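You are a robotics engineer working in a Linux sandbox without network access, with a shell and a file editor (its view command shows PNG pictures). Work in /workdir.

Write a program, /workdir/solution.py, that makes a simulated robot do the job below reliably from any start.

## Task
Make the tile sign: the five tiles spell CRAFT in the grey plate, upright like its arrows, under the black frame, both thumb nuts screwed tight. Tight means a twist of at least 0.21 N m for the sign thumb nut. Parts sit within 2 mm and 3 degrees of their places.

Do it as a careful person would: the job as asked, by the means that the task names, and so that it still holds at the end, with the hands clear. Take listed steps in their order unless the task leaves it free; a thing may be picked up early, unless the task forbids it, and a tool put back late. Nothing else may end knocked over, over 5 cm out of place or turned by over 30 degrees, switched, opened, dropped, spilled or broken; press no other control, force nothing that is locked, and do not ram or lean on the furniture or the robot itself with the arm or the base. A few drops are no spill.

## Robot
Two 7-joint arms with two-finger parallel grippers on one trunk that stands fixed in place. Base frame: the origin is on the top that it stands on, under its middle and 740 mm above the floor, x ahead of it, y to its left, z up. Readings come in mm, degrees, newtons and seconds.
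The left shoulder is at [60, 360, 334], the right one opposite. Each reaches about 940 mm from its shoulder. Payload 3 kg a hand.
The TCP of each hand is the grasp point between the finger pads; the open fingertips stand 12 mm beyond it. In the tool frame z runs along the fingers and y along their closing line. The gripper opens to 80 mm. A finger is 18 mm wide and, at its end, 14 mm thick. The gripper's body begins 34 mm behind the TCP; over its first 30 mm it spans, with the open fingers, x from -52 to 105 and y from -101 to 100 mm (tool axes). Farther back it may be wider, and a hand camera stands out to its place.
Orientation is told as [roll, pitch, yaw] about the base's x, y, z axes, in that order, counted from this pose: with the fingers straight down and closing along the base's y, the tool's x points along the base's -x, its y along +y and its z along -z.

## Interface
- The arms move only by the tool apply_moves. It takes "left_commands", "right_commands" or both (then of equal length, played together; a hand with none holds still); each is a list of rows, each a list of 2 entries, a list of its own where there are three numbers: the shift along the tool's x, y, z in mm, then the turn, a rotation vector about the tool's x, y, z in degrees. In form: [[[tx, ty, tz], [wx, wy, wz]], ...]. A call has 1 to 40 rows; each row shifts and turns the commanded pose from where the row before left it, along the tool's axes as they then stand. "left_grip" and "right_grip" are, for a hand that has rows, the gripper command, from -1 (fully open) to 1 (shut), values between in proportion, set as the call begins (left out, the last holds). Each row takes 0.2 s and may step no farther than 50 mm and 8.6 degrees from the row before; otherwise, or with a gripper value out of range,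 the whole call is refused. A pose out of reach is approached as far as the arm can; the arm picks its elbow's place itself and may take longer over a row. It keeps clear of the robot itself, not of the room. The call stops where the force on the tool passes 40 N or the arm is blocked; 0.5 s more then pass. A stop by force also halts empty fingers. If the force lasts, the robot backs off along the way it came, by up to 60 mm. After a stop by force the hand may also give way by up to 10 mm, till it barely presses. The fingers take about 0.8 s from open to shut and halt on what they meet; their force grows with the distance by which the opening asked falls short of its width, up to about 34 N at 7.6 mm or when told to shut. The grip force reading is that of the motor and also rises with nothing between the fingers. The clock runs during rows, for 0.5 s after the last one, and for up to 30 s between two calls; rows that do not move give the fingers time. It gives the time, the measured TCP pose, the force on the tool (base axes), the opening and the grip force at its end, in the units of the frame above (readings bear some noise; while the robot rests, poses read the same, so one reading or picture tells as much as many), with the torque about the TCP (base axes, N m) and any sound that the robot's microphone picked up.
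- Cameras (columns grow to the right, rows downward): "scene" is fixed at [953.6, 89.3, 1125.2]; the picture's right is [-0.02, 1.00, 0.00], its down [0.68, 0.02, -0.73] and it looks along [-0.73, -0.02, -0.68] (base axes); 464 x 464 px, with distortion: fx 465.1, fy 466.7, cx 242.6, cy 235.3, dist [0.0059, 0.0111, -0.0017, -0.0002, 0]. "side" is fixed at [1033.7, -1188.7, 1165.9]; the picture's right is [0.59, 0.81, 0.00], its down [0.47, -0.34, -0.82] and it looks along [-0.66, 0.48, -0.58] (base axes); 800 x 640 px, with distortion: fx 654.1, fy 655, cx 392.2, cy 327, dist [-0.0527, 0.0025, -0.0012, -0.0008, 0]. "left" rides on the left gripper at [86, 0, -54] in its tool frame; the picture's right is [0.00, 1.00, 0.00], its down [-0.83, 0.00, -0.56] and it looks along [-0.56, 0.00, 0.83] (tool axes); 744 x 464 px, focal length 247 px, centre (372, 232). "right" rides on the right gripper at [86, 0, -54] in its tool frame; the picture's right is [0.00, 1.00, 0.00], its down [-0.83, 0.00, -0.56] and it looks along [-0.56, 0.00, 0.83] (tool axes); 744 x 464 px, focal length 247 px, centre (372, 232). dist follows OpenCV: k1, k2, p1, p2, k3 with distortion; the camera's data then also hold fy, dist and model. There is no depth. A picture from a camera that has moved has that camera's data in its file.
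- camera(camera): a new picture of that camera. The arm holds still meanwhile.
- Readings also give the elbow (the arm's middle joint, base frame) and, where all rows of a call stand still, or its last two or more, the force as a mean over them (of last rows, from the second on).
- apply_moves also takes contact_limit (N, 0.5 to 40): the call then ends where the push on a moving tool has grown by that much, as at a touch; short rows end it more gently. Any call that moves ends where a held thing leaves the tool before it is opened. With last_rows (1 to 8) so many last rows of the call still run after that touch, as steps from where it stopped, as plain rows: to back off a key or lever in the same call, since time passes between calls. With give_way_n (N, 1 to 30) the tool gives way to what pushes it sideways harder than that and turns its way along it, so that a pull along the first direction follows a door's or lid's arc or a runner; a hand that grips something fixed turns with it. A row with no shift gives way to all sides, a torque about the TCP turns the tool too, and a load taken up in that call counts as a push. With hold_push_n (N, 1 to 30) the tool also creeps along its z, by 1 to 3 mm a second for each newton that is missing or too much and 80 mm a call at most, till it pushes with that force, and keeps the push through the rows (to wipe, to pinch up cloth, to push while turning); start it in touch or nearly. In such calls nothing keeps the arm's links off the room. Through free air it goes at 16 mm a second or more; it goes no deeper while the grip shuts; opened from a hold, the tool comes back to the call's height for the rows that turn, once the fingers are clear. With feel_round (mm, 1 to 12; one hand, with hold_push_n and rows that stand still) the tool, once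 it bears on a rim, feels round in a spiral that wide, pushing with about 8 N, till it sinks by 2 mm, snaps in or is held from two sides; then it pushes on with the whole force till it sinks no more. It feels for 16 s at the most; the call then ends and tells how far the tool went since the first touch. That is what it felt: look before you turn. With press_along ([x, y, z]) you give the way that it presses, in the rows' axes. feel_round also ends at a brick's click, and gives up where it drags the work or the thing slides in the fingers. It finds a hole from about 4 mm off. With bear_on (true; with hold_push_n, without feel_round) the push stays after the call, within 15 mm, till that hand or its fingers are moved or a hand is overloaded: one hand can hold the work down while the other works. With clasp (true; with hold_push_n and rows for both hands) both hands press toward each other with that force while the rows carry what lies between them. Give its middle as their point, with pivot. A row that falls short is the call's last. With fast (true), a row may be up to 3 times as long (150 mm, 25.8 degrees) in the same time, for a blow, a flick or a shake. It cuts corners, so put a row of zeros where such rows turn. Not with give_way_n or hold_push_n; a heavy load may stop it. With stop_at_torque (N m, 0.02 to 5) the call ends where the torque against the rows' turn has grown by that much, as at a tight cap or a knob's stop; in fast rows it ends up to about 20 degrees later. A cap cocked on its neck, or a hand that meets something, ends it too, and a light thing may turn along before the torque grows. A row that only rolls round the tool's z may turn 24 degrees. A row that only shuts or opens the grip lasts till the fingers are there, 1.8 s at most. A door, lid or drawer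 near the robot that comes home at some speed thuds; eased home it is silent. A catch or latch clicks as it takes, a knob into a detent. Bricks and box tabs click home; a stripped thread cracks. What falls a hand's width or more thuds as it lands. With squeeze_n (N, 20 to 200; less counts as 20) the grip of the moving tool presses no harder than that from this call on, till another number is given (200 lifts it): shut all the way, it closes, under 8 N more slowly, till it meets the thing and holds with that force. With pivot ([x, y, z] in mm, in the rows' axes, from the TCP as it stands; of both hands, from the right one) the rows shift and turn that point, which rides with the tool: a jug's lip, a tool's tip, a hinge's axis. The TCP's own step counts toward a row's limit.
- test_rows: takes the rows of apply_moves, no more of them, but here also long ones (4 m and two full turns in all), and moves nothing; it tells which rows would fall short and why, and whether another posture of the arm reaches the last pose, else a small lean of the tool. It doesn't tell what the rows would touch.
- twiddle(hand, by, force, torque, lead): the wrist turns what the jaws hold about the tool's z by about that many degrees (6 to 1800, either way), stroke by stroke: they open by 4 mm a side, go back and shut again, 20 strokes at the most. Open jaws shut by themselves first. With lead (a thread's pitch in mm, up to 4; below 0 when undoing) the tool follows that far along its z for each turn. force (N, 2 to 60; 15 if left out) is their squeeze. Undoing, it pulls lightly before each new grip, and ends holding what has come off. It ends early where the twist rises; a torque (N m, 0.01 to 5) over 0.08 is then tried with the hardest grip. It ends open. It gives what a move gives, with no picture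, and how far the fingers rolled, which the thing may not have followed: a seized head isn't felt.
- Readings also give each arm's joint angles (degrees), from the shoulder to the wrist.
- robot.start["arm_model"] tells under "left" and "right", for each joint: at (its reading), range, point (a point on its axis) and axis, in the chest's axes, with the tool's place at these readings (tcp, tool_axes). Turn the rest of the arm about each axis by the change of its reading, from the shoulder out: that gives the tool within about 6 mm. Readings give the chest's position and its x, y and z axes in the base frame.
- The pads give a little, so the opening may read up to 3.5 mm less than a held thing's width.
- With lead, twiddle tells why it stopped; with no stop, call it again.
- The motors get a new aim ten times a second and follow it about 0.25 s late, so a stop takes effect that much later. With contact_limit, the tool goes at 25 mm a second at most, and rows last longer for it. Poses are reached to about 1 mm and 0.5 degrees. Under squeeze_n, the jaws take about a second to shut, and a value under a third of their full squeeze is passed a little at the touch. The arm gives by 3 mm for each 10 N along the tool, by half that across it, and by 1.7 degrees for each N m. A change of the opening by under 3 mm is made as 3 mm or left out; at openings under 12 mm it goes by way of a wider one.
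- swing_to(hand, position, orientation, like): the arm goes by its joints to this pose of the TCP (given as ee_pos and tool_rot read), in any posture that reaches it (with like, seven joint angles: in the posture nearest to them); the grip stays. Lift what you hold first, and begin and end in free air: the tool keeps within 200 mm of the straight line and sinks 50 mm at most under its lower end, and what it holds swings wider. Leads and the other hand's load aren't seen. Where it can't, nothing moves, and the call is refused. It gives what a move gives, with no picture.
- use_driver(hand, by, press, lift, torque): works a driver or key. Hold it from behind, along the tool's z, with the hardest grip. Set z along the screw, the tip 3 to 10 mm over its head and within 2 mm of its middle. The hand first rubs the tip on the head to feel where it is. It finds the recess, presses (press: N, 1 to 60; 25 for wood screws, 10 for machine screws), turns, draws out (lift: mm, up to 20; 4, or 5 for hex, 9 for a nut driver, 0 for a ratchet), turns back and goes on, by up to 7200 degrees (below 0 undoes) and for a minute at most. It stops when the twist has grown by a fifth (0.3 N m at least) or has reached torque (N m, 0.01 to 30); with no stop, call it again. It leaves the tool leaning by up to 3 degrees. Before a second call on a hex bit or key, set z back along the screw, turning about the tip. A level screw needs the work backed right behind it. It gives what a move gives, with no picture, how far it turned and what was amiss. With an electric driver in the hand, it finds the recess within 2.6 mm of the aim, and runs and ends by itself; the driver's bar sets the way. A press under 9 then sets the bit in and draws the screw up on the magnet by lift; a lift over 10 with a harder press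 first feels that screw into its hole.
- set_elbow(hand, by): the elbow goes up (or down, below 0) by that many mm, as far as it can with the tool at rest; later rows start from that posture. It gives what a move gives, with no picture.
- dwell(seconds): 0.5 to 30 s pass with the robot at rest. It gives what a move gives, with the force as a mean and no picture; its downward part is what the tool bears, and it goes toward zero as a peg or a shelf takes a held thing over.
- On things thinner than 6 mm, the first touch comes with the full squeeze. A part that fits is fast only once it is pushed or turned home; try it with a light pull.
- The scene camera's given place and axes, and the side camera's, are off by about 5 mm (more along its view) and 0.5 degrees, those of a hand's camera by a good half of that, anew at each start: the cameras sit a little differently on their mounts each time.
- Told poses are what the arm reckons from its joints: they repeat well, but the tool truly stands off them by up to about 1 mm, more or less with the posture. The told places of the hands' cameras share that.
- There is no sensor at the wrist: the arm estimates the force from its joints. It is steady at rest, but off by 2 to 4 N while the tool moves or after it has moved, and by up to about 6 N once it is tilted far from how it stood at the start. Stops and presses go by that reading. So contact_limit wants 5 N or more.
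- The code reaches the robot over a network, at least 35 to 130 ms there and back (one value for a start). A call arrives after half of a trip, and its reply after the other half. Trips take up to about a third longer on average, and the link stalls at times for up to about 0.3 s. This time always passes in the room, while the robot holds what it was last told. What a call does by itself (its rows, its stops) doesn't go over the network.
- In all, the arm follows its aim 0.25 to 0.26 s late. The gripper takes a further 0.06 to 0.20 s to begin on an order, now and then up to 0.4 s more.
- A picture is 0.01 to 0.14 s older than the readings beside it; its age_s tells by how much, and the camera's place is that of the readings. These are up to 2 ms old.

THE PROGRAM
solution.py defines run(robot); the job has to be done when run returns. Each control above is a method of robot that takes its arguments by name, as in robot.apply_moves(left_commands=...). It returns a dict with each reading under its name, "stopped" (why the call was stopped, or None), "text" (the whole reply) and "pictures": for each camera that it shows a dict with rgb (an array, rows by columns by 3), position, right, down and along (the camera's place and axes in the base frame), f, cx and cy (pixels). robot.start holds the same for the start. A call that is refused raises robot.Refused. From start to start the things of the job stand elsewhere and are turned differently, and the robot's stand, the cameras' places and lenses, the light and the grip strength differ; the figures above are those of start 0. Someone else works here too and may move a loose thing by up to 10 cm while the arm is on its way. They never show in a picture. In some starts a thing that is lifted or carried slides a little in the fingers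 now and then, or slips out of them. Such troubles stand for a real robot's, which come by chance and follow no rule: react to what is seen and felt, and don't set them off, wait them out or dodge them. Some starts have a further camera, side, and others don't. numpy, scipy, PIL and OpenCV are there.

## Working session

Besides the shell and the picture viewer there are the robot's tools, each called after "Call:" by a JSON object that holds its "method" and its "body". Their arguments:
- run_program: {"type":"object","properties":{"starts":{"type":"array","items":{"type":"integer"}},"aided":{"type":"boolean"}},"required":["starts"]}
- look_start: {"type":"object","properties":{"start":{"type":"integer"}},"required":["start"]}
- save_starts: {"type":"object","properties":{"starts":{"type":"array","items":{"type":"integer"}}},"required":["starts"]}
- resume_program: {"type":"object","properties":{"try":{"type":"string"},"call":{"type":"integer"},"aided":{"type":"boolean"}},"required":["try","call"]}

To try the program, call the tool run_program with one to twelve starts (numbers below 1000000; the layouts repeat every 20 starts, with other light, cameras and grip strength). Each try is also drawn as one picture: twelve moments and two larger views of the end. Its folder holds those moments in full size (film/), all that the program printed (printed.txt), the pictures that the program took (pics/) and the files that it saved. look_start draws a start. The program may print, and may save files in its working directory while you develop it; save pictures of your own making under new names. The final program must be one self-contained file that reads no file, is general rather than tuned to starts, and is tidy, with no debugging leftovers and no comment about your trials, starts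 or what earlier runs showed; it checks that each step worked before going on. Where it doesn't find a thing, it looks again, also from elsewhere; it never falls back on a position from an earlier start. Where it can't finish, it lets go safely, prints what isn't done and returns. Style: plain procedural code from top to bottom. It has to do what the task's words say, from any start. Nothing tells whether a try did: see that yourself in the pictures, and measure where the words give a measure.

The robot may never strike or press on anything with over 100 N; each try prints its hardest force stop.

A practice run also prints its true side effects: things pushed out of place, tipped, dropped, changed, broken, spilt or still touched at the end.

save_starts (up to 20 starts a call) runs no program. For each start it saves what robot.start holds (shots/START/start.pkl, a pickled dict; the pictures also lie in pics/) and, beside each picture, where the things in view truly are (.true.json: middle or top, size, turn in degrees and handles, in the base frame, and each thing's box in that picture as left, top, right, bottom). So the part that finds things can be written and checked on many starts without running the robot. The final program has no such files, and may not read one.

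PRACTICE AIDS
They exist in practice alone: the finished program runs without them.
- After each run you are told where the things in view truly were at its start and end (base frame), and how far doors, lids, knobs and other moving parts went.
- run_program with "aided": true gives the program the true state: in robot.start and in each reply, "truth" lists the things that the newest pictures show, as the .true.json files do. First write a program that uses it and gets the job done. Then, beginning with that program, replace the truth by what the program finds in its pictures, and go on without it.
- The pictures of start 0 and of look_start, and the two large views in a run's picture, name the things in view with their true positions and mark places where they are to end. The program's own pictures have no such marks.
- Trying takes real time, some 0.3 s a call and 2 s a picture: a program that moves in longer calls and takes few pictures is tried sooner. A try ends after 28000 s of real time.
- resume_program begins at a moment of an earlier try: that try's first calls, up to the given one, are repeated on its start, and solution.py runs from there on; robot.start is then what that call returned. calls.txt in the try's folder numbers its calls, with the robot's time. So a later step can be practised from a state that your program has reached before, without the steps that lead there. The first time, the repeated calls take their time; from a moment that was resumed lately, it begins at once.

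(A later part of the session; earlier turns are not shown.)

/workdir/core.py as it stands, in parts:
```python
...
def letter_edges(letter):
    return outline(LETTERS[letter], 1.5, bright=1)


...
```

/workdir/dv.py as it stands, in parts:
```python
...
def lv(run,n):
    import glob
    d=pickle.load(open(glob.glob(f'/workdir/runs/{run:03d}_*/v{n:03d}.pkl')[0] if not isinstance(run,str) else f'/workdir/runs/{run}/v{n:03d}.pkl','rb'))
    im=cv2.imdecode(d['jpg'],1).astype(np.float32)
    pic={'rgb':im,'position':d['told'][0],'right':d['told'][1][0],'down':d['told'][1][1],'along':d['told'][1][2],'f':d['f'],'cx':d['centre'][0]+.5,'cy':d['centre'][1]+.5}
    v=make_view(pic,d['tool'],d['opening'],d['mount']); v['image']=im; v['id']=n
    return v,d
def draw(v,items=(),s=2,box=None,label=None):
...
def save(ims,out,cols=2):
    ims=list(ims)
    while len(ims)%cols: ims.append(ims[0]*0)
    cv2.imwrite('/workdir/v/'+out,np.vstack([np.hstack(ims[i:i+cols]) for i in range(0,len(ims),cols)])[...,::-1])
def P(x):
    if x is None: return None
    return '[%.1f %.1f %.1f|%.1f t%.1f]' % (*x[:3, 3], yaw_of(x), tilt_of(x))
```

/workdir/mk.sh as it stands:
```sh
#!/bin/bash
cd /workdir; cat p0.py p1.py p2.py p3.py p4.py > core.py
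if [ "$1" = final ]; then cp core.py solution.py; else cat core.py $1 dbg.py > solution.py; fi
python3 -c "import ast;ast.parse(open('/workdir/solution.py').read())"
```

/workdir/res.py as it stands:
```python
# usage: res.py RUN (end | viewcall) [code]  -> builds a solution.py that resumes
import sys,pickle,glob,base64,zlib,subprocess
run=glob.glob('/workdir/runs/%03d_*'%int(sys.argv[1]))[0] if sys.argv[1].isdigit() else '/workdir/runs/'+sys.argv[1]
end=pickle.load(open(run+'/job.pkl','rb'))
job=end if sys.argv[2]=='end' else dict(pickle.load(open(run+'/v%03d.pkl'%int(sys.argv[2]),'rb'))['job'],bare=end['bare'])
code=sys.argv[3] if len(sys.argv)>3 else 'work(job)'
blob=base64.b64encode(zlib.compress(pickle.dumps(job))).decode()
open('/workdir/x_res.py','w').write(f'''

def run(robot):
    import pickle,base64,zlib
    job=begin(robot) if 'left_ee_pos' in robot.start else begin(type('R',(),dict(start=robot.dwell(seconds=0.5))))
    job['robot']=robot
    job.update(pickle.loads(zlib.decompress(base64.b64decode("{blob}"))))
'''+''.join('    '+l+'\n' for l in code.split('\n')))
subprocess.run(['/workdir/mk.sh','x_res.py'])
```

View /workdir/v/a.png

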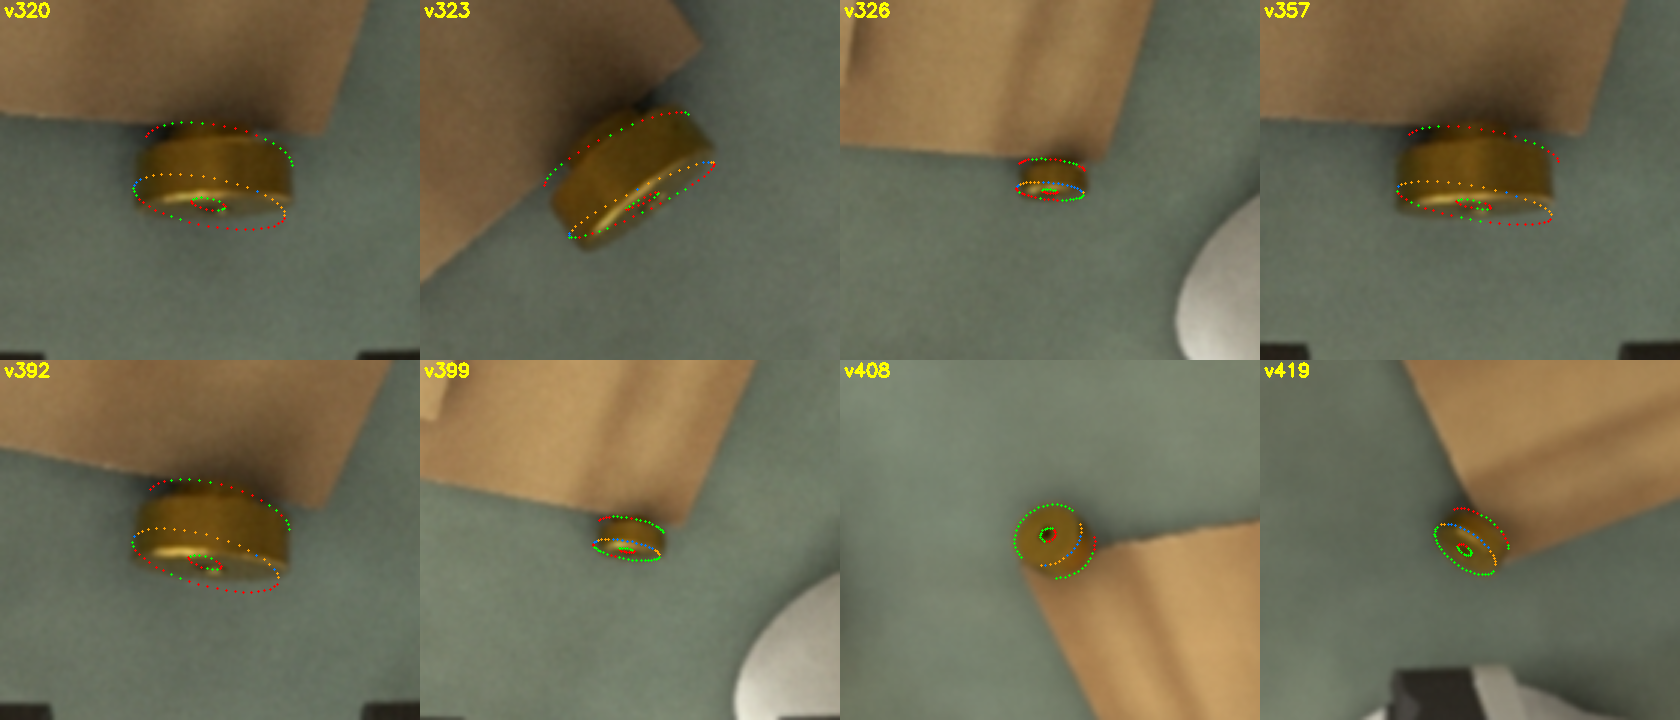

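```bash
cd /workdir && for r in runs/030_start* runs/033_start*; do n=$(basename $r); echo "$n: $(./lg $n 200 | grep -v '^ *fit' | awk '/twist_borne/{printf "%s(%s) ",$4,g} / G[0-9]+ /{for(i=1;i<=NF;i++) if($i ~ /^G[0-9]+$/ && $i!="G0") g=$i} /^ *screw_down/{printf "| "}')"; done; cat t51.py; ./lq 033_start20 150 | grep -v 'see_\|sink\|spot\|sight\|STOP row' | head -90
```

```text
030_start1: 
030_start12: 0.32(G27) | 0.21(G25) 0.39(G26) | 
030_start15: 0.17(G24) 0.10(G22) 0.07(G24) 0.45(G26) | 0.35(G25) | 
030_start18: 
030_start3: 0.04(G21) 0.15(G21) 0.25(G24) | 0.29(G22) | 
030_start5: 0.17(G24) 0.13(G24) 0.03(G23) 0.24(G22) 0.19(G25) 0.12(G24) 0.26(G30) | 0.20(G24) 0.23(G24) 0.24(G25) 0.18(G25) -0.04(G23) 0.24(G22) 0.07(G30) 0.26(G30) | 
030_start6: 
030_start8: 0.31(G25) | 0.05(G24) 0.14(G23) 0.25(G25) | 
033_start1: 0.01(G22) 0.01(G21) 0.27(G22) | -0.04(G23) 0.30(G23) | 
033_start13: 0.03(G22) 0.30(G22) | 0.23(G24) 0.29(G24) | 
033_start14: 0.20(G22) 0.12(G23) 0.12(G23) -0.06(G24) 0.28(G23) | 0.18(G23) 0.01(G22) -0.04(G21) 0.29(G23) | 
033_start16: 0.08(G23) 0.00(G21) 0.22(G22) 0.17(G25) 0.16(G23) 0.06(G21) 0.11(G24) 0.03(G22) -0.07(G24) 0.24(G24) 0.13(G23) 0.11(G23) 0.26(G32) | 0.13(G24) 0.00(G21) 0.29(G21) | 
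033_start17: 0.01(G23) 0.02(G22) 0.04(G23) 0.04(G22) -0.02(G23) 0.03(G23) 0.29(G26) | 0.20(G24) 0.01(G22) 0.03(G24) 0.34(G22) | 
033_start18: 0.00(G24) 0.01(G24) 0.01(G24) -0.01(G23) 0.04(G24) 0.02(G24) 0.32(G29) | 
033_start20: -0.04(G23) 0.31(G21) | 0.28(G21) | 
033_start6: 0.21(G22) 0.00(G22) 0.06(G22) 0.00(G20) 0.32(G23) | 0.27(G23) | 
# nut detection regression: survey views (radius 300) and close views
from dv import *
import glob,re,time
import dv
if len(sys.argv)>1: exec(open(sys.argv[1]).read(),dv.__dict__)
from dv import *
rows=[]
t0=time.time()
for rd in sorted(glob.glob('runs/02[89]*')+glob.glob('runs/026*')):
    r=rd[5:]
    seen=set()
    for l in open(rd+'/printed.txt'):
        m=re.match(r' *spot  (\w+ nut) v(\d+) [\[(] *(\S+) +(\S+) +(\S+?) *[\])] (\d+) =',l)
        if not m or m[2] in seen: continue
        seen.add(m[2])
        if len(seen)>16 and int(m[6])>200: continue
        v,d=lv(r,int(m[2])); job=dict(d['job'],where={}); c=np.array([float(m[k]) for k in (3,4,5)]); rad=int(m[6])
        tn=[t for t in d['truth'] if 'nut' in t['name']]
        out=[]
        for batch in guesses(job,m[1],v,c,rad):
            res=[refine(job,m[1],g,[v]) for g in batch]
            res=[(s,p) for p,s in res if s>0.4 and plausible(job,m[1],p,v)]
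            if res: out.append(max(res,key=lambda x:x[0]))
        hit=set()
        for s,p in out:
            mid=carry(p,(0,0,-7))
            ds=[np.linalg.norm(mid[:2]-t['centre'][:2]) for t in tn]
            k=int(np.argmin(ds)) if ds else -1
            kind='FP' if k<0 or ds[k]>22 else 'TP' if ds[k]<9 and abs(tilt_of(p)-tn[k]['tilt'])<14 else 'BAD'
            if kind!='FP': hit.add(k)
            rows.append((r,int(m[2]),rad,kind,s,P(p),tn[k]['tilt'] if kind!='FP' else -1,np.linalg.norm(camera_of(v)[0]-p[:3,3])))
        for k,t in enumerate(tn):
            px=project(v,np.array(t['centre'],float))
            if k not in hit and np.abs(np.array(t['centre'][:2])-c[:2]).max()<rad and 20<px[0]<720 and 20<px[1]<400 and v['free'][int(px[1]),int(px[0])]:
                rows.append((r,int(m[2]),rad,'MISS',0,str(t['centre']),t['tilt'],np.linalg.norm(camera_of(v)[0]-t['centre'])))
print('time',time.time()-t0)
pickle.dump(rows,open('t51.pkl','wb'))
for far in (1,0):
  for kind in ('TP','BAD','FP','MISS'):
    for lean in ((0,1) if kind!='FP' else (0,)):
        a=np.array([x[4] for x in rows if x[3]==kind and (x[2]>200)==far and (x[6]>10)==lean])
        print('far' if far else 'near',kind,'lean' if lean else 'flat',len(a),np.histogram(a,[0,.5,.6,.7,.8,.9,1.01])[0])
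for x in rows:
    if x[3] in('FP','BAD') and x[4]>0.65 or x[2]<200 and x[3]!='FP' and x[4]<0.8: print(*x[:4],'%.2f'%x[4],x[5],x[6],int(x[7]))
>survey  (plate frame C R A F T first nut second nut)
survey  = True 
>calibrate  left
calibrate  = True (array([ 0.08,  0.82,  2.35, -0.36,  0.11,  0.02]), 'P[344.9 44.5 11.0|89.8 t0.0]')
>calibrate  right
calibrate  = True (array([ 3.69, -2.24, -0.84, -0.1 , -0.21,  0.01]), 'P[344.9 45.4 11.0|90.4 t0.0]')
>bring  C  
  choose_grasp  C = (right T[0.0 0.0 3.5|180.0 t0.0] True) 
 pick_up  = (right True) 
 lay_tile  = True 
 check_tile  right C = True 
bring  = True 
>bring  R  
  choose_grasp  R = (left T[0.0 0.0 3.5|180.0 t0.0] True) 
 pick_up  = (left True) 
 lay_tile  = True 
 check_tile  left R = True 
bring  = True 
>bring  A  
  choose_grasp  A = (left T[0.0 0.0 3.5|-0.0 t0.0] True) 
 pick_up  = (left True) 
 lay_tile  = False 
 >set_down  left
 set_down  = None 
  choose_grasp  A = (left T[0.0 0.0 3.5|-0.0 t0.0] True) 
 pick_up  = None 
 >survey  (A)
 survey  = True 
  choose_grasp  A = (left T[0.0 0.0 3.5|180.0 t0.0] True) 
 pick_up  = None 
  choose_grasp  A = (left T[0.0 0.0 3.5|90.0 t0.0] False) 
 pick_up  = (left False) 
 >set_down  left
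 set_down  = None 
  choose_grasp  A = (left T[0.0 0.0 3.5|180.0 t0.0] True) 
 pick_up  = None 
 >survey  (A)
 survey  = True 
  choose_grasp  A = (left T[0.0 0.0 3.5|-0.0 t0.0] True) 
 pick_up  = (left True) 
 lay_tile  = False 
 >set_down  left
 set_down  = None 
  choose_grasp  A = (left T[0.0 0.0 3.5|180.0 t0.0] True) 
 pick_up  = (left True) 
 lay_tile  = False 
  choose_grasp  A = (left T[0.0 0.0 3.5|180.0 t0.0] True) 
 pick_up  = (left True) 
 lay_tile  = True 
 check_tile  left A = True 
bring  = True 
>bring  F  
  choose_grasp  F = (right T[0.0 0.0 3.5|90.0 t0.0] False) 
 pick_up  = (right False) 
 >set_down  right
 set_down  = None 
  choose_grasp  F = (left T[0.0 0.0 3.5|180.0 t0.0] True) 
 pick_up  = (left True) 
 lay_tile  = True 
 check_tile  left F = True 
bring  = True 
>bring  T  
  choose_grasp  T = (left T[0.0 0.0 3.5|90.0 t0.0] False) 
 pick_up  = (left False) 
 >set_down  left
 set_down  = None 
  choose_grasp  T = (right T[0.0 0.0 3.5|-0.0 t0.0] True) 
 pick_up  = (right True) 
 lay_tile  = True 
 check_tile  right T = True 
bring  = True 
>bring  frame  
  choose_grasp  frame = (right T[0.0 -33.2 2.0|-0.0 t0.0] True) 
 pick_up  = (right True) 
 lay_frame  = True 
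 check_frame  right frame = True 
bring  = True 
>bring  first nut  
  choose_grasp  first nut = (left T[0.0 0.0 3.0|-150.0 t0.0] True) 
 pick_up  = (left True) 
   #383 REFUSED swing_to it found no way there; nothing moved
   #384 REFUSED swing_to it found no way there; nothing moved
   #386 REFUSED swing_to it found no way there; nothing moved
 set_nut  = True 
 check_nut  left first nut = True 
bring  = True 
>tighten  first nut
 >screw_down  left T[344.9 -115.3 78.0|-104.1 t0.0]
  twist_borne  left = -0.04 
  twist_borne  left = 0.31 
```

```bash
cd /workdir && ./lg 033_start18 | sed -n '1,/#299 /p' | grep -c REFUSED; sed -n '297,301p' runs/033_start18/calls.txt; python3 res.py 033_start18 265 "job['aim']={h:tool_pose(job,h) for h in HANDS}
hand='left'; job['aim'][hand]=pointing_down((266.1,-217.5,44.0),heading(job['aim'][hand])); middle=mid_stroke(hand,job['aim'][hand])
def st():
    t=job['now'].get('truth') or []
    return [(x['yaw']) for x in t if 'nut' in x['name'] and x['centre'][2]>28 or 'plate' in x['name']]
set_fingers(job,hand,NUT_OPENING,squeeze_n=26)
for k in range(24):
    if k%8==0: roll_to(job,hand,middle,-30)
    tw=twist_borne(job,hand)
    print('TW',k,'%.2f'%tw,st())
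for sq in (20,23,26,26,29,32):
    roll_to(job,hand,middle,-30); roll(job,hand,0,48,squeeze_n=sq); g=job['now'][hand+'_gripper_force']; m=job['now'][hand+'_moment'][2]; set_fingers(job,hand,NUT_OPENING)
    print('TW stroke',sq,g,'%.2f'%(m-job['now'][hand+'_moment'][2]),st())
    for by,step in ((7.5,4),(15,16),(23,24),(4,1)):
        roll(job,hand,0,by,step); m=job['now'][hand+'_moment'][2]; act(job,'dwell',seconds=1.0); m2=job['now'][hand+'_moment'][2]; set_fingers(job,hand,NUT_OPENING); m3=job['now'][hand+'_moment'][2]
        print('TW   ',by,step,'%.2f %.2f'%(m-m3,m2-m3),st())"
```

```text
3
297 445.5 s apply_moves
298 448.9 s apply_moves
299 451.1 s apply_moves
300 452.9 s apply_moves
301 453.9 s apply_moves
```

Call:
{"method": "resume_program", "body": {"try": "033_start18", "call": 296, "aided": true}}

```text
start 18: the program ran to its end; ended at 658 s after 142 calls; force stops 0; side effects: none; picture: runs/034_start18/film.png
truly, at the start (base frame, mm): sign plate middle [264.0, -57.0, 19.0], turned -89.0 degrees; purple letter tile middle [367.0, 206.0, 20.0], turned -80.0 degrees; green letter tile middle [353.0, 294.0, 20.0], turned 10.0 degrees; yellow letter tile middle [279.0, 191.0, 20.0], turned -80.0 degrees; red letter tile middle [368.0, -369.0, 20.0], turned 160.0 degrees; blue letter tile middle [337.0, -454.0, 20.0], turned -110.0 degrees; sign frame middle [415.0, -73.0, 23.0], turned -100.0 degrees; sign thumb nut middle [235.0, 326.0, 13.0], turned 45.0 degrees; sign thumb nut middle [252.0, -332.0, 16.0], turned 128.0 degrees; frame rest board middle [415.0, -73.0, 10.0], turned -100.0 degrees; right tile board middle [311.0, -396.0, 8.0], turned -110.0 degrees; first print browser page middle [363.0, -792.0,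 553.0], turned to -44.0 degrees (shut -55.0, open 55.0); left tile board middle [316.0, 243.0, 8.0], turned -80.0 degrees
truly, at the end (base frame, mm): sign plate middle [263.0, -57.0, 19.0], turned -89.0 degrees; purple letter tile middle [266.0, -172.0, 16.0], turned -89.0 degrees; green letter tile middle [264.0, -57.0, 16.0], turned -89.0 degrees; yellow letter tile middle [263.0, 1.0, 16.0], turned -89.0 degrees; red letter tile middle [261.0, 59.0, 16.0], turned -89.0 degrees; blue letter tile middle [264.0, -114.0, 16.0], turned -89.0 degrees; sign frame middle [264.0, -57.0, 24.0], turned -89.0 degrees; sign thumb nut middle [235.0, 326.0, 13.0], turned 44.0 degrees; sign thumb nut middle [266.0, -217.0, 34.0], turned -10.0 degrees; right tile board middle [311.0, -396.0, 8.0], turned -110.0 degrees; frame rest board middle [415.0, -73.0, 10.0], turned -100.0 degrees; first print browser page middle [363.0, -792.0, 553.0], turned to -44.0 degrees (shut -55.0, open 55.0)
truly, parts that move: first print browser page turns from -55 (shut) to 55 (open) degrees: -44 at the start, -44 to -44 on the way, -44 at the end
                                                                                                                                                                                                                                                                                                                                                                                                                                                                                                                                                                                                                                                                                                                                                                                                                                                                                                                                                                                                                                                                                                                                                                                                                                                                                                   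                                                                                                                                                                                                                                                                                                                                                                                                                                                                                                                                                                                                                                                                                                                                                                                                                                                                                                                                                                                                                                                                                                                                                                                                                                      
END ['C', 'R', 'A', 'F', 'T', 'frame'] {} 142 calls 335 s
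```

```bash
cd /workdir && grep '^TW' runs/034_start18/printed.txt
```

```text
TW 0 0.00 [-89.0, 77.0]
TW 1 0.03 [-89.0, 69.0]
TW 2 0.04 [-89.0, 62.0]
TW 3 0.06 [-89.0, 54.0]
TW 4 0.06 [-89.0, 47.0]
TW 5 0.12 [-89.0, 40.0]
TW 6 0.09 [-89.0, 32.0]
TW 7 0.23 [-89.0, 24.0]
TW 8 0.30 [-89.0, 17.0]
TW 9 0.23 [-89.0, 16.0]
TW 10 0.14 [-89.0, 16.0]
TW 11 0.08 [-89.0, 16.0]
TW 12 0.39 [-89.0, 13.0]
TW 13 0.34 [-89.0, 6.0]
TW 14 0.20 [-89.0, 6.0]
TW 15 0.19 [-89.0, 5.0]
TW 16 0.14 [-89.0, 5.0]
TW 17 0.21 [-89.0, 5.0]
TW 18 0.26 [-89.0, 3.0]
TW 19 0.21 [-89.0, 3.0]
TW 20 0.13 [-89.0, 3.0]
TW 21 0.03 [-89.0, 3.0]
TW 22 0.20 [-89.0, 2.0]
TW 23 0.23 [-89.0, 1.0]
TW stroke 20 15.5 -0.02 [-89.0, 1.0]
TW    7.5 4 0.28 0.21 [-89.0, 0.0]
TW    15 16 0.02 -0.04 [-89.0, 0.0]
TW    23 24 0.11 0.04 [-89.0, 0.0]
TW    4 1 0.16 0.08 [-89.0, 0.0]
TW stroke 23 18.7 -0.04 [-89.0, 0.0]
TW    7.5 4 0.27 0.10 [-89.0, -1.0]
TW    15 16 0.08 0.03 [-89.0, -1.0]
TW    23 24 0.09 0.02 [-89.0, -1.0]
TW    4 1 0.19 0.10 [-89.0, -2.0]
TW stroke 26 22.7 0.00 [-89.0, -2.0]
TW    7.5 4 0.31 0.16 [-89.0, -3.0]
TW    15 16 0.15 0.13 [-89.0, -3.0]
TW    23 24 0.23 0.16 [-89.0, -3.0]
TW    4 1 0.25 0.22 [-89.0, -4.0]
TW stroke 26 23.8 0.07 [-89.0, -4.0]
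TW    7.5 4 0.33 0.15 [-89.0, -4.0]
TW    15 16 0.18 0.06 [-89.0, -5.0]
TW    23 24 0.22 0.08 [-89.0, -5.0]
TW    4 1 0.27 0.13 [-89.0, -5.0]
TW stroke 29 30.0 0.04 [-89.0, -6.0]
TW    7.5 4 0.15 0.18 [-89.0, -6.0]
TW    15 16 0.33 0.20 [-89.0, -6.0]
TW    23 24 0.34 0.18 [-89.0, -7.0]
TW    4 1 0.32 0.16 [-89.0, -8.0]
TW stroke 32 29.8 0.00 [-89.0, -8.0]
TW    7.5 4 0.09 -0.01 [-89.0, -8.0]
TW    15 16 0.25 0.16 [-89.0, -9.0]
TW    23 24 0.37 0.10 [-89.0, -9.0]
TW    4 1 0.33 0.18 [-89.0, -10.0]
```

```bash
cd /workdir && ./lg 033_start20 175 | grep -v '^ *fit' | sed -n '/>bring  A/,/>bring  F/p' | grep -v '^ *$' | sed 's/q \[[^]]*\]//' | cut -c1-160 | head -150
```

```text
>bring  A  
 >pick_up  A
  choose_grasp  A = (left T[0.0 0.0 3.5|-0.0 t0.0] True) 
  #82 135s l apply T[345.2 -13.3 65.7|-90.1 t0.3] w65.3  F [0.5, -1.0, -2.0] M-0.24 G0  
  #83 137s l apply T[345.3 -12.9 134.7|-90.1 t0.3] w65.3  F [-0.9, -4.0, -0.4] M-0.19 G0  
  #84 139s l swing T[336.2 -278.3 134.6|-164.4 t0.3] w65.3  F [0.0, 1.0, 0.7] M-0.13 G0  
  #86 141s l apply T[221.1 -349.3 65.9|-164.2 t0.2] w65.3  F [0.1, 0.2, 1.3] M0.04 G0  
  spot  A v87 [ 221.4  -349.66   22.05] 25 = P[227.5 -354.4 24.5|-165.7 t0.0] 
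  #89 143s l apply T[227.1 -354.5 66.1|-165.5 t0.2] w65.3  F [-2.1, 0.1, -0.4] M0.00 G0  
  #91 144s l apply T[226.9 -354.7 42.4|-165.5 t0.2] w65.3  F [0.5, -0.5, 0.0] M0.00 G0  
  #92 146s l apply T[227.3 -354.7 28.3|-165.5 t0.2] w65.3  F [-0.7, -0.6, 0.4] M0.02 G0  
  #93 147s l apply T[227.3 -354.3 27.9|-165.5 t0.2] w53.3  F [0.3, -1.8, 0.0] M0.01 G37 [] 
 pick_up  = (left True) 
 >lay_tile  left
   #95 151s l apply T[345.6 45.0 66.4|89.8 t0.0] w53.0  F [0.2, -3.3, -2.2] M-0.17 G36  
   see_in_hand  left v96 = False T[0.2 0.0 3.4|0.0 t0.0]
   see_plate  v96 = True P[344.8 44.7 11.1|89.9 t0.0]
   #98 155s l apply T[345.3 44.8 65.9|140.0 t0.3] w53.0  F [0.3, -1.6, -1.0] M-0.04 G36  
   see_in_hand  left v99 = False T[0.2 0.0 3.4|0.0 t0.0]
   #101 158s l apply T[345.5 44.5 210.8|89.9 t0.0] w53.0  F [0.3, -0.4, -1.1] M-0.23 G36  
   see_in_hand  left v102 = True T[-0.7 0.6 10.1|0.0 t0.3]
  sight_load  left T[344.9 44.8 66.0|89.8 t0.0] = False 
 lay_tile  = False 
 >set_down  left
  #104 163s l apply T[399.4 32.1 138.5|-105.1 t0.2] w0.0  F [-1.0, -1.4, -0.1] M-0.03 G19  STOP row 23 (left hand): the held thing left the tool
  #105 164s l apply T[399.5 32.0 138.6|-105.2 t0.2] w12.0  F [-2.7, -1.0, 0.6] M-0.05 G0  
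  #106 165s l apply T[399.3 31.4 168.1|-105.1 t0.2] w12.0  F [0.0, -0.4, -1.4] M-0.13 G0  
 set_down  = None 
 >pick_up  A
  choose_grasp  A = (left T[0.0 0.0 3.5|-0.0 t0.0] True) 
  #108 166s l apply T[399.3 31.3 168.1|-105.2 t0.3] w66.8  F [-0.1, -0.4, -1.3] M-0.13 G0  
  #110 168s l apply T[399.0 31.2 162.2|-105.1 t0.7] w66.8  F [0.2, 0.2, 1.1] M-0.04 G0  
  spot  A v111 [398.68  31.69 128.44] 25 = None 
  spot  A v111 [398.68  31.69 128.44] 140 = None 
  #113 174s l apply T[398.9 31.5 161.8|-55.1 t0.6] w66.8  F [-0.4, -1.2, 0.4] M-0.12 G0  
  spot  A v114 [398.68  31.69 128.44] 25 = None 
  spot  A v114 [398.68  31.69 128.44] 140 = None 
  #116 180s l apply T[398.9 30.7 209.8|-104.9 t0.4] w66.8  F [-0.4, -1.8, -1.9] M-0.17 G0  
  spot  A v117 [398.68  31.69 128.44] 25 = None 
  spot  A v117 [398.68  31.69 128.44] 140 = None 
 pick_up  = None 
 >survey  (A)
  #118 186s l swing T[459.9 30.2 299.7|179.7 t0.1] w66.8  F [-1.7, -1.1, -0.3] M-0.08 G0  
  spot  A v119 (390 30 22) 300 = P[410.3 32.5 22.7|-111.0 t7.5] 
 survey  = True 
 >pick_up  A
  choose_grasp  A = (left T[0.0 0.0 3.5|180.0 t0.0] True) 
  #121 188s l apply T[459.9 30.2 299.9|179.8 t0.1] w66.8  F [-1.7, -0.9, -0.4] M-0.08 G0  
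  #122 195s l swing T[415.4 30.7 135.4|68.9 t7.3] w66.8  F [0.7, -1.6, 0.0] M-0.06 G0  
  #124 196s l apply T[415.5 30.5 66.0|68.8 t7.4] w66.8  F [-1.0, -1.7, -0.8] M-0.04 G0  
  spot  A v125 [410.31  32.52  22.74] 25 = P[408.3 32.1 18.3|-111.0 t17.2] 
 pick_up  = None 
 >pick_up  A
  choose_grasp  A = (left T[0.0 0.0 3.5|90.0 t0.0] False) 
  #127 198s l apply T[415.5 30.5 66.0|68.9 t7.4] w66.8  F [-0.9, -1.8, -0.8] M-0.04 G0  
  #128 199s l apply T[415.2 30.7 135.2|68.9 t7.3] w66.8  F [-1.1, -1.3, -1.6] M-0.12 G0  
  #129 202s l swing T[422.5 28.5 135.1|-20.7 t17.2] w66.8  F [-1.5, -1.0, 0.8] M-0.15 G0  
  #131 203s l apply T[422.7 28.2 65.5|-20.7 t17.2] w66.8  F [-1.6, -0.2, 0.4] M-0.01 G0  
  spot  A v132 [408.35  32.08  18.32] 25 = P[408.4 32.4 17.7|-111.2 t17.0] 
  #134 205s l apply T[423.3 28.9 65.8|-20.7 t17.2] w66.8  F [-0.7, 0.2, 0.2] M-0.03 G0  
  #136 207s l apply T[413.7 31.5 34.7|-20.7 t16.9] w66.8  F [0.6, 0.1, -0.8] M0.02 G0  
  #137 209s l apply T[410.1 32.4 21.2|-20.7 t16.9] w66.8  F [-2.0, -0.8, 0.4] M0.04 G0  
  #138 211s l apply T[410.1 32.3 21.3|-20.7 t16.8] w53.3  F [-1.9, -1.0, 0.4] M0.02 G36 [] 
 pick_up  = (left False) 
 >set_down  left
  #140 213s l apply T[455.2 20.0 65.9|-20.8 t0.1] w36.5  F [-1.2, 0.2, -0.3] M-0.03 G0  STOP row 8 (left hand): the held thing left the tool; th
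  #141 214s l apply T[455.3 20.0 65.8|-20.8 t0.1] w48.8  F [-0.5, -0.9, -1.7] M0.00 G0  
  #142 216s l apply T[454.6 20.6 95.6|-20.8 t0.1] w48.8  F [-0.3, -1.6, -1.3] M-0.09 G0  
 set_down  = None 
 >pick_up  A
  choose_grasp  A = (left T[0.0 0.0 3.5|180.0 t0.0] True) 
  #144 217s l apply T[454.8 20.6 95.6|-20.8 t0.1] w66.8  F [-0.4, -1.6, -1.1] M-0.09 G0  
  #145 218s l apply T[454.8 19.8 134.8|-20.8 t0.1] w66.8  F [1.1, -1.2, -0.5] M-0.16 G0  
  #146 220s l swing T[454.8 20.1 135.3|69.2 t0.1] w66.8  F [-2.3, -1.5, 0.4] M-0.19 G0  
  #148 221s l apply T[454.5 20.3 95.2|69.1 t0.1] w66.8  F [-1.6, -1.3, -1.0] M0.04 G0  
  spot  A v149 [454.75  20.17  62.02] 25 = None 
  spot  A v149 [454.75  20.17  62.02] 140 = None 
  #151 228s l apply T[454.7 20.3 95.2|19.0 t0.2] w66.8  F [0.0, -2.0, 0.9] M0.06 G0  
  spot  A v152 [454.75  20.17  62.02] 25 = None 
  spot  A v152 [454.75  20.17  62.02] 140 = None 
  #154 234s l apply T[454.4 20.1 210.0|69.3 t0.3] w66.8  F [0.5, -0.8, -2.9] M-0.29 G0  
  spot  A v155 [454.75  20.17  62.02] 25 = None 
  spot  A v155 [454.75  20.17  62.02] 140 = None 
 pick_up  = None 
 >survey  (A)
  #156 240s l swing T[399.5 280.8 299.7|-0.1 t0.1] w66.8  F [1.0, -2.3, -2.2] M-0.03 G0  
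  spot  A v157 (390 280 22) 300 = P[452.0 29.0 19.6|-111.6 t0.0] 
 survey  = True 
 >pick_up  A
  choose_grasp  A = (left T[0.0 0.0 3.5|-0.0 t0.0] True) 
  #159 241s l apply T[399.7 280.7 299.7|-0.0 t0.1] w66.8  F [1.0, -2.3, -2.4] M-0.03 G0  
  #160 244s l swing T[451.8 28.9 135.0|-111.6 t0.2] w66.8  F [0.8, -0.5, 1.1] M0.06 G0  
  #162 245s l apply T[452.6 28.9 65.8|-111.5 t0.3] w66.8  F [1.0, -1.4, -0.5] M0.03 G0  
  spot  A v163 [451.97  28.98  19.6 ] 25 = P[456.8 21.3 10.2|-111.8 t0.0] 
  #165 247s l apply T[456.6 21.7 66.2|-111.5 t0.3] w66.8  F [-0.5, -0.2, -1.9] M-0.09 G0  
  #167 248s l apply T[456.9 21.4 27.8|-111.5 t0.3] w66.8  F [-0.4, -0.5, -0.6] M-0.03 G0  
  #168 250s l apply T[456.8 21.4 13.5|-111.5 t0.3] w66.8  F [0.8, -1.6, 1.5] M0.08 G0  
  #169 251s l apply T[456.8 21.3 13.5|-111.5 t0.3] w53.3  F [0.9, -1.5, 1.4] M0.09 G36 [] 
 pick_up  = (left True) 
 >lay_tile  left
   #171 257s l apply T[344.8 45.4 65.7|89.9 t0.1] w53.0  F [0.2, -0.5, -0.3] M-0.05 G36  
   see_in_hand  left v172 = True T[-2.1 0.7 9.3|0.0 t1.8]
   see_plate  v172 = True P[344.8 44.9 10.9|89.9 t0.0]
  sight_load  left T[344.8 44.7 66.0|89.9 t0.0] = False 
 lay_tile  = False 
 >set_down  left
  #174 265s l apply T[445.4 20.7 66.0|36.3 t1.5] w53.0  F [-0.5, -0.9, -0.7] M-0.04 G36  
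  #175 267s l apply T[453.7 18.8 66.1|59.6 t1.7] w53.0  F [-2.4, 0.2, -0.8] M-0.09 G35  
  #176 268s l apply T[453.4 19.0 35.5|60.2 t1.7] w53.0  F [-0.4, -1.3, -0.3] M0.07 G36  
   #177 270s l apply T[452.9 18.9 19.4|60.2 t1.8] w53.0  F [-0.5, -1.3, 1.5] M0.13 G36  STOP row 7 (left hand): touch was asked; the commanded p
  sink  left 16.27 = 3.13 
  #178 271s l apply T[452.9 19.0 19.4|60.2 t1.8] w65.0  F [-0.7, -1.7, 1.3] M0.11 G0  
  #179 272s l apply T[452.0 18.0 65.7|60.2 t1.8] w65.0  F [-0.6, -2.2, -0.8] M-0.16 G0  
 set_down  = None 
 >pick_up  A
  choose_grasp  A = (left T[0.0 0.0 3.5|180.0 t0.0] True) 
  #181 273s l apply T[452.2 18.0 65.5|60.2 t1.8] w65.0  F [-0.6, -2.1, -0.8] M-0.16 G0  
  #182 274s l apply T[452.1 18.0 135.0|60.1 t1.8] w65.0  F [0.0, -1.4, -1.0] M-0.15 G0  
  #183 279s l swing T[454.3 20.1 134.8|-119.9 t0.3] w65.0  F [-0.4, -2.2, -1.9] M-0.11 G0  
  #185 280s l apply T[454.3 20.3 65.8|-119.8 t0.1] w65.0  F [0.6, -0.6, 0.7] M0.05 G0  
  spot  A v186 [454.53  20.38  10.13] 25 = P[454.1 20.8 9.6|60.2 t0.0] 
  #188 282s l apply T[454.0 21.1 66.1|-119.8 t0.1] w65.0  F [-0.8, -1.9, 0.3] M-0.03 G0  
  #190 283s l apply T[454.3 20.8 27.2|-119.9 t0.1] w65.0  F [0.4, -1.4, -1.7] M0.05 G0  
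  #191 285s l apply T[454.3 20.7 13.2|-119.9 t0.1] w65.0  F [-0.8, -1.1, -0.4] M0.14 G0  
  #192 286s l apply T[454.3 20.8 13.1|-119.9 t0.1] w53.3  F [-0.6, -1.2, -0.5] M0.16 G37 [] 
 pick_up  = (left True) 
 >lay_tile  left
   #194 288s l apply T[406.6 31.3 65.9|-106.6 t0.1] w0.0  F [-0.7, -1.4, -1.5] M-0.11 G25  STOP row 5 (left hand): the held thing left the tool;
  sight_load  left T[344.8 45.0 66.0|-90.1 t0.0] = False 
 lay_tile  = False 
 #195 289s l apply T[406.6 31.3 65.7|-106.7 t0.1] w12.0  F [-0.7, -1.4, -1.5] M-0.10 G0  
 #196 290s l apply T[406.5 31.8 96.1|-106.6 t0.1] w12.0  F [0.5, -1.7, -0.6] M-0.20 G0  
 spot  A v197 [406.57  31.21  20.  ] 25 = None 
 spot  A v197 [406.57  31.21  20.  ] 140 = P[438.3 22.5 11.1|56.2 t0.0] 
 >pick_up  A
  choose_grasp  A = (left T[0.0 0.0 3.5|180.0 t0.0] True) 
  #199 292s l apply T[406.6 31.6 95.9|-106.7 t0.1] w66.0  F [0.4, -1.5, -0.5] M-0.20 G0  
  #201 294s l apply T[438.0 22.3 66.3|-123.9 t0.1] w66.0  F [-1.5, -1.5, 0.1] M0.01 G0  
  spot  A v202 [438.27  22.54  11.14] 25 = P[438.3 21.8 9.8|56.0 t0.0] 
  #204 296s l apply T[438.6 21.8 66.1|-123.9 t0.1] w66.0  F [-0.2, -0.3, 1.1] M-0.06 G0  
  #206 297s l apply T[438.8 21.0 26.7|-123.9 t0.1] w66.0  F [-1.1, -1.3, 1.5] M0.11 G0  
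  #207 299s l apply T[438.4 21.4 13.2|-123.9 t0.1] w66.0  F [-0.8, -0.6, 0.7] M0.09 G0  
  #208 300s l apply T[438.4 21.4 13.3|-123.9 t0.1] w53.3  F [-0.7, -1.0, 0.7] M0.08 G37 [] 
 pick_up  = (left True) 
 >lay_tile  left
   #210 302s l apply T[345.4 44.6 65.8|-90.3 t0.1] w53.3  F [-0.3, -1.6, -2.8] M-0.15 G37  
   see_in_hand  left v211 = False T[-0.3 0.0 3.5|180.0 t0.0]
   see_plate  v211 = True P[344.8 44.6 10.9|89.8 t0.0]
   #213 306s l apply T[345.3 44.5 66.3|-140.4 t0.2] w53.3  F [-0.8, -0.3, -0.4] M-0.03 G37  
   see_in_hand  left v214 = True T[0.5 -0.7 3.4|-179.9 t0.2]
```

```bash
cd /workdir && cat > t61.py <<'E'
from dv import *
ims=[]
for n in (96,99,102,211):
    v,d=lv('033_start20',n)
    job=d['job']; pose=v['tool']@np.linalg.inv(job['grasp']['left'])
    ims.append(draw(v,[(letter_edges('A'),pose)],2,(222,200,522,464)))
    print(n,[ (t['centre'],t['yaw'],t['tilt']) for t in d['truth'] if 'green' in t['name']],P(pose))
for n in (111,149,152,155):
    v,d=lv('033_start20',n)
    ims.append(draw(v,[],2,(222,200,522,464)))
    print(n,[ (t['centre'],t['yaw'],t['tilt']) for t in d['truth'] if 'green' in t['name']])
save(ims,'a.png',4)
E
python3 t61.py; ./lg 033_start20 | grep 'fit ' | grep 'v96\|v99\|v211'
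```

```text
96 [([346.0, 47.0, 51.0], 90.0, 1)] [345.6 44.8 63.0|89.8 t0.0]
99 [([345.0, 46.0, 50.0], 140.0, 0)] [345.4 44.7 62.5|140.0 t0.3]
102 [([346.0, 46.0, 195.0], 90.0, 1)] [345.5 44.3 207.4|89.9 t0.0]
211 [([346.0, 45.0, 57.0], 90.0, 0)] [345.4 44.9 62.3|89.7 t0.1]
111 [([408.0, 33.0, 13.0], -111.0, 17)]
149 [([457.0, 21.0, 5.0], -111.0, 0)]
152 [([457.0, 21.0, 5.0], -111.0, 0)]
155 [([457.0, 21.0, 5.0], -111.0, 0)]
    fit fitted (v96) P[345.6 44.8 63.0|89.8 t0.0] 0.00 0.0
    fit fitted (v96) P[345.4 43.0 58.5|89.7 t2.1] 0.69 20
    fit fitted (v96) P[342.6 59.9 64.0|89.8 t26.0] 0.07 2
    fit fitted (v96) P[348.7 59.0 63.3|89.8 t29.8] 0.24 7
    fit fitted (v96) P[326.6 59.8 62.9|89.8 t30.1] 0.39 11
    fit fitted (v99) P[346.9 42.8 61.4|140.0 t0.9] 0.07 3
    fit fitted (v99) P[347.0 43.7 57.9|140.0 t1.9] 0.69 20
    fit fitted (v99) P[373.4 17.7 62.5|140.1 t32.8] 0.00 0.0
    fit fitted (v99) P[334.9 54.1 63.0|140.0 t28.4] 0.28 8
    fit fitted (v99) P[331.4 48.6 63.5|140.0 t28.4] 0.34 10
    fit fitted (v211) P[345.5 45.0 62.4|89.7 t0.7] 1.00 1
    fit fitted (v211) P[344.4 71.0 62.3|89.7 t43.8] 0.17 5
    fit fitted (v211) P[342.4 57.9 62.3|89.7 t32.9] 0.00 0.0
    fit fitted (v211) P[316.6 15.9 62.7|89.7 t33.3] 0.37 7
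    fit fitted (v211) P[345.6 44.5 62.2|89.7 t0.2] 1.00 1
```

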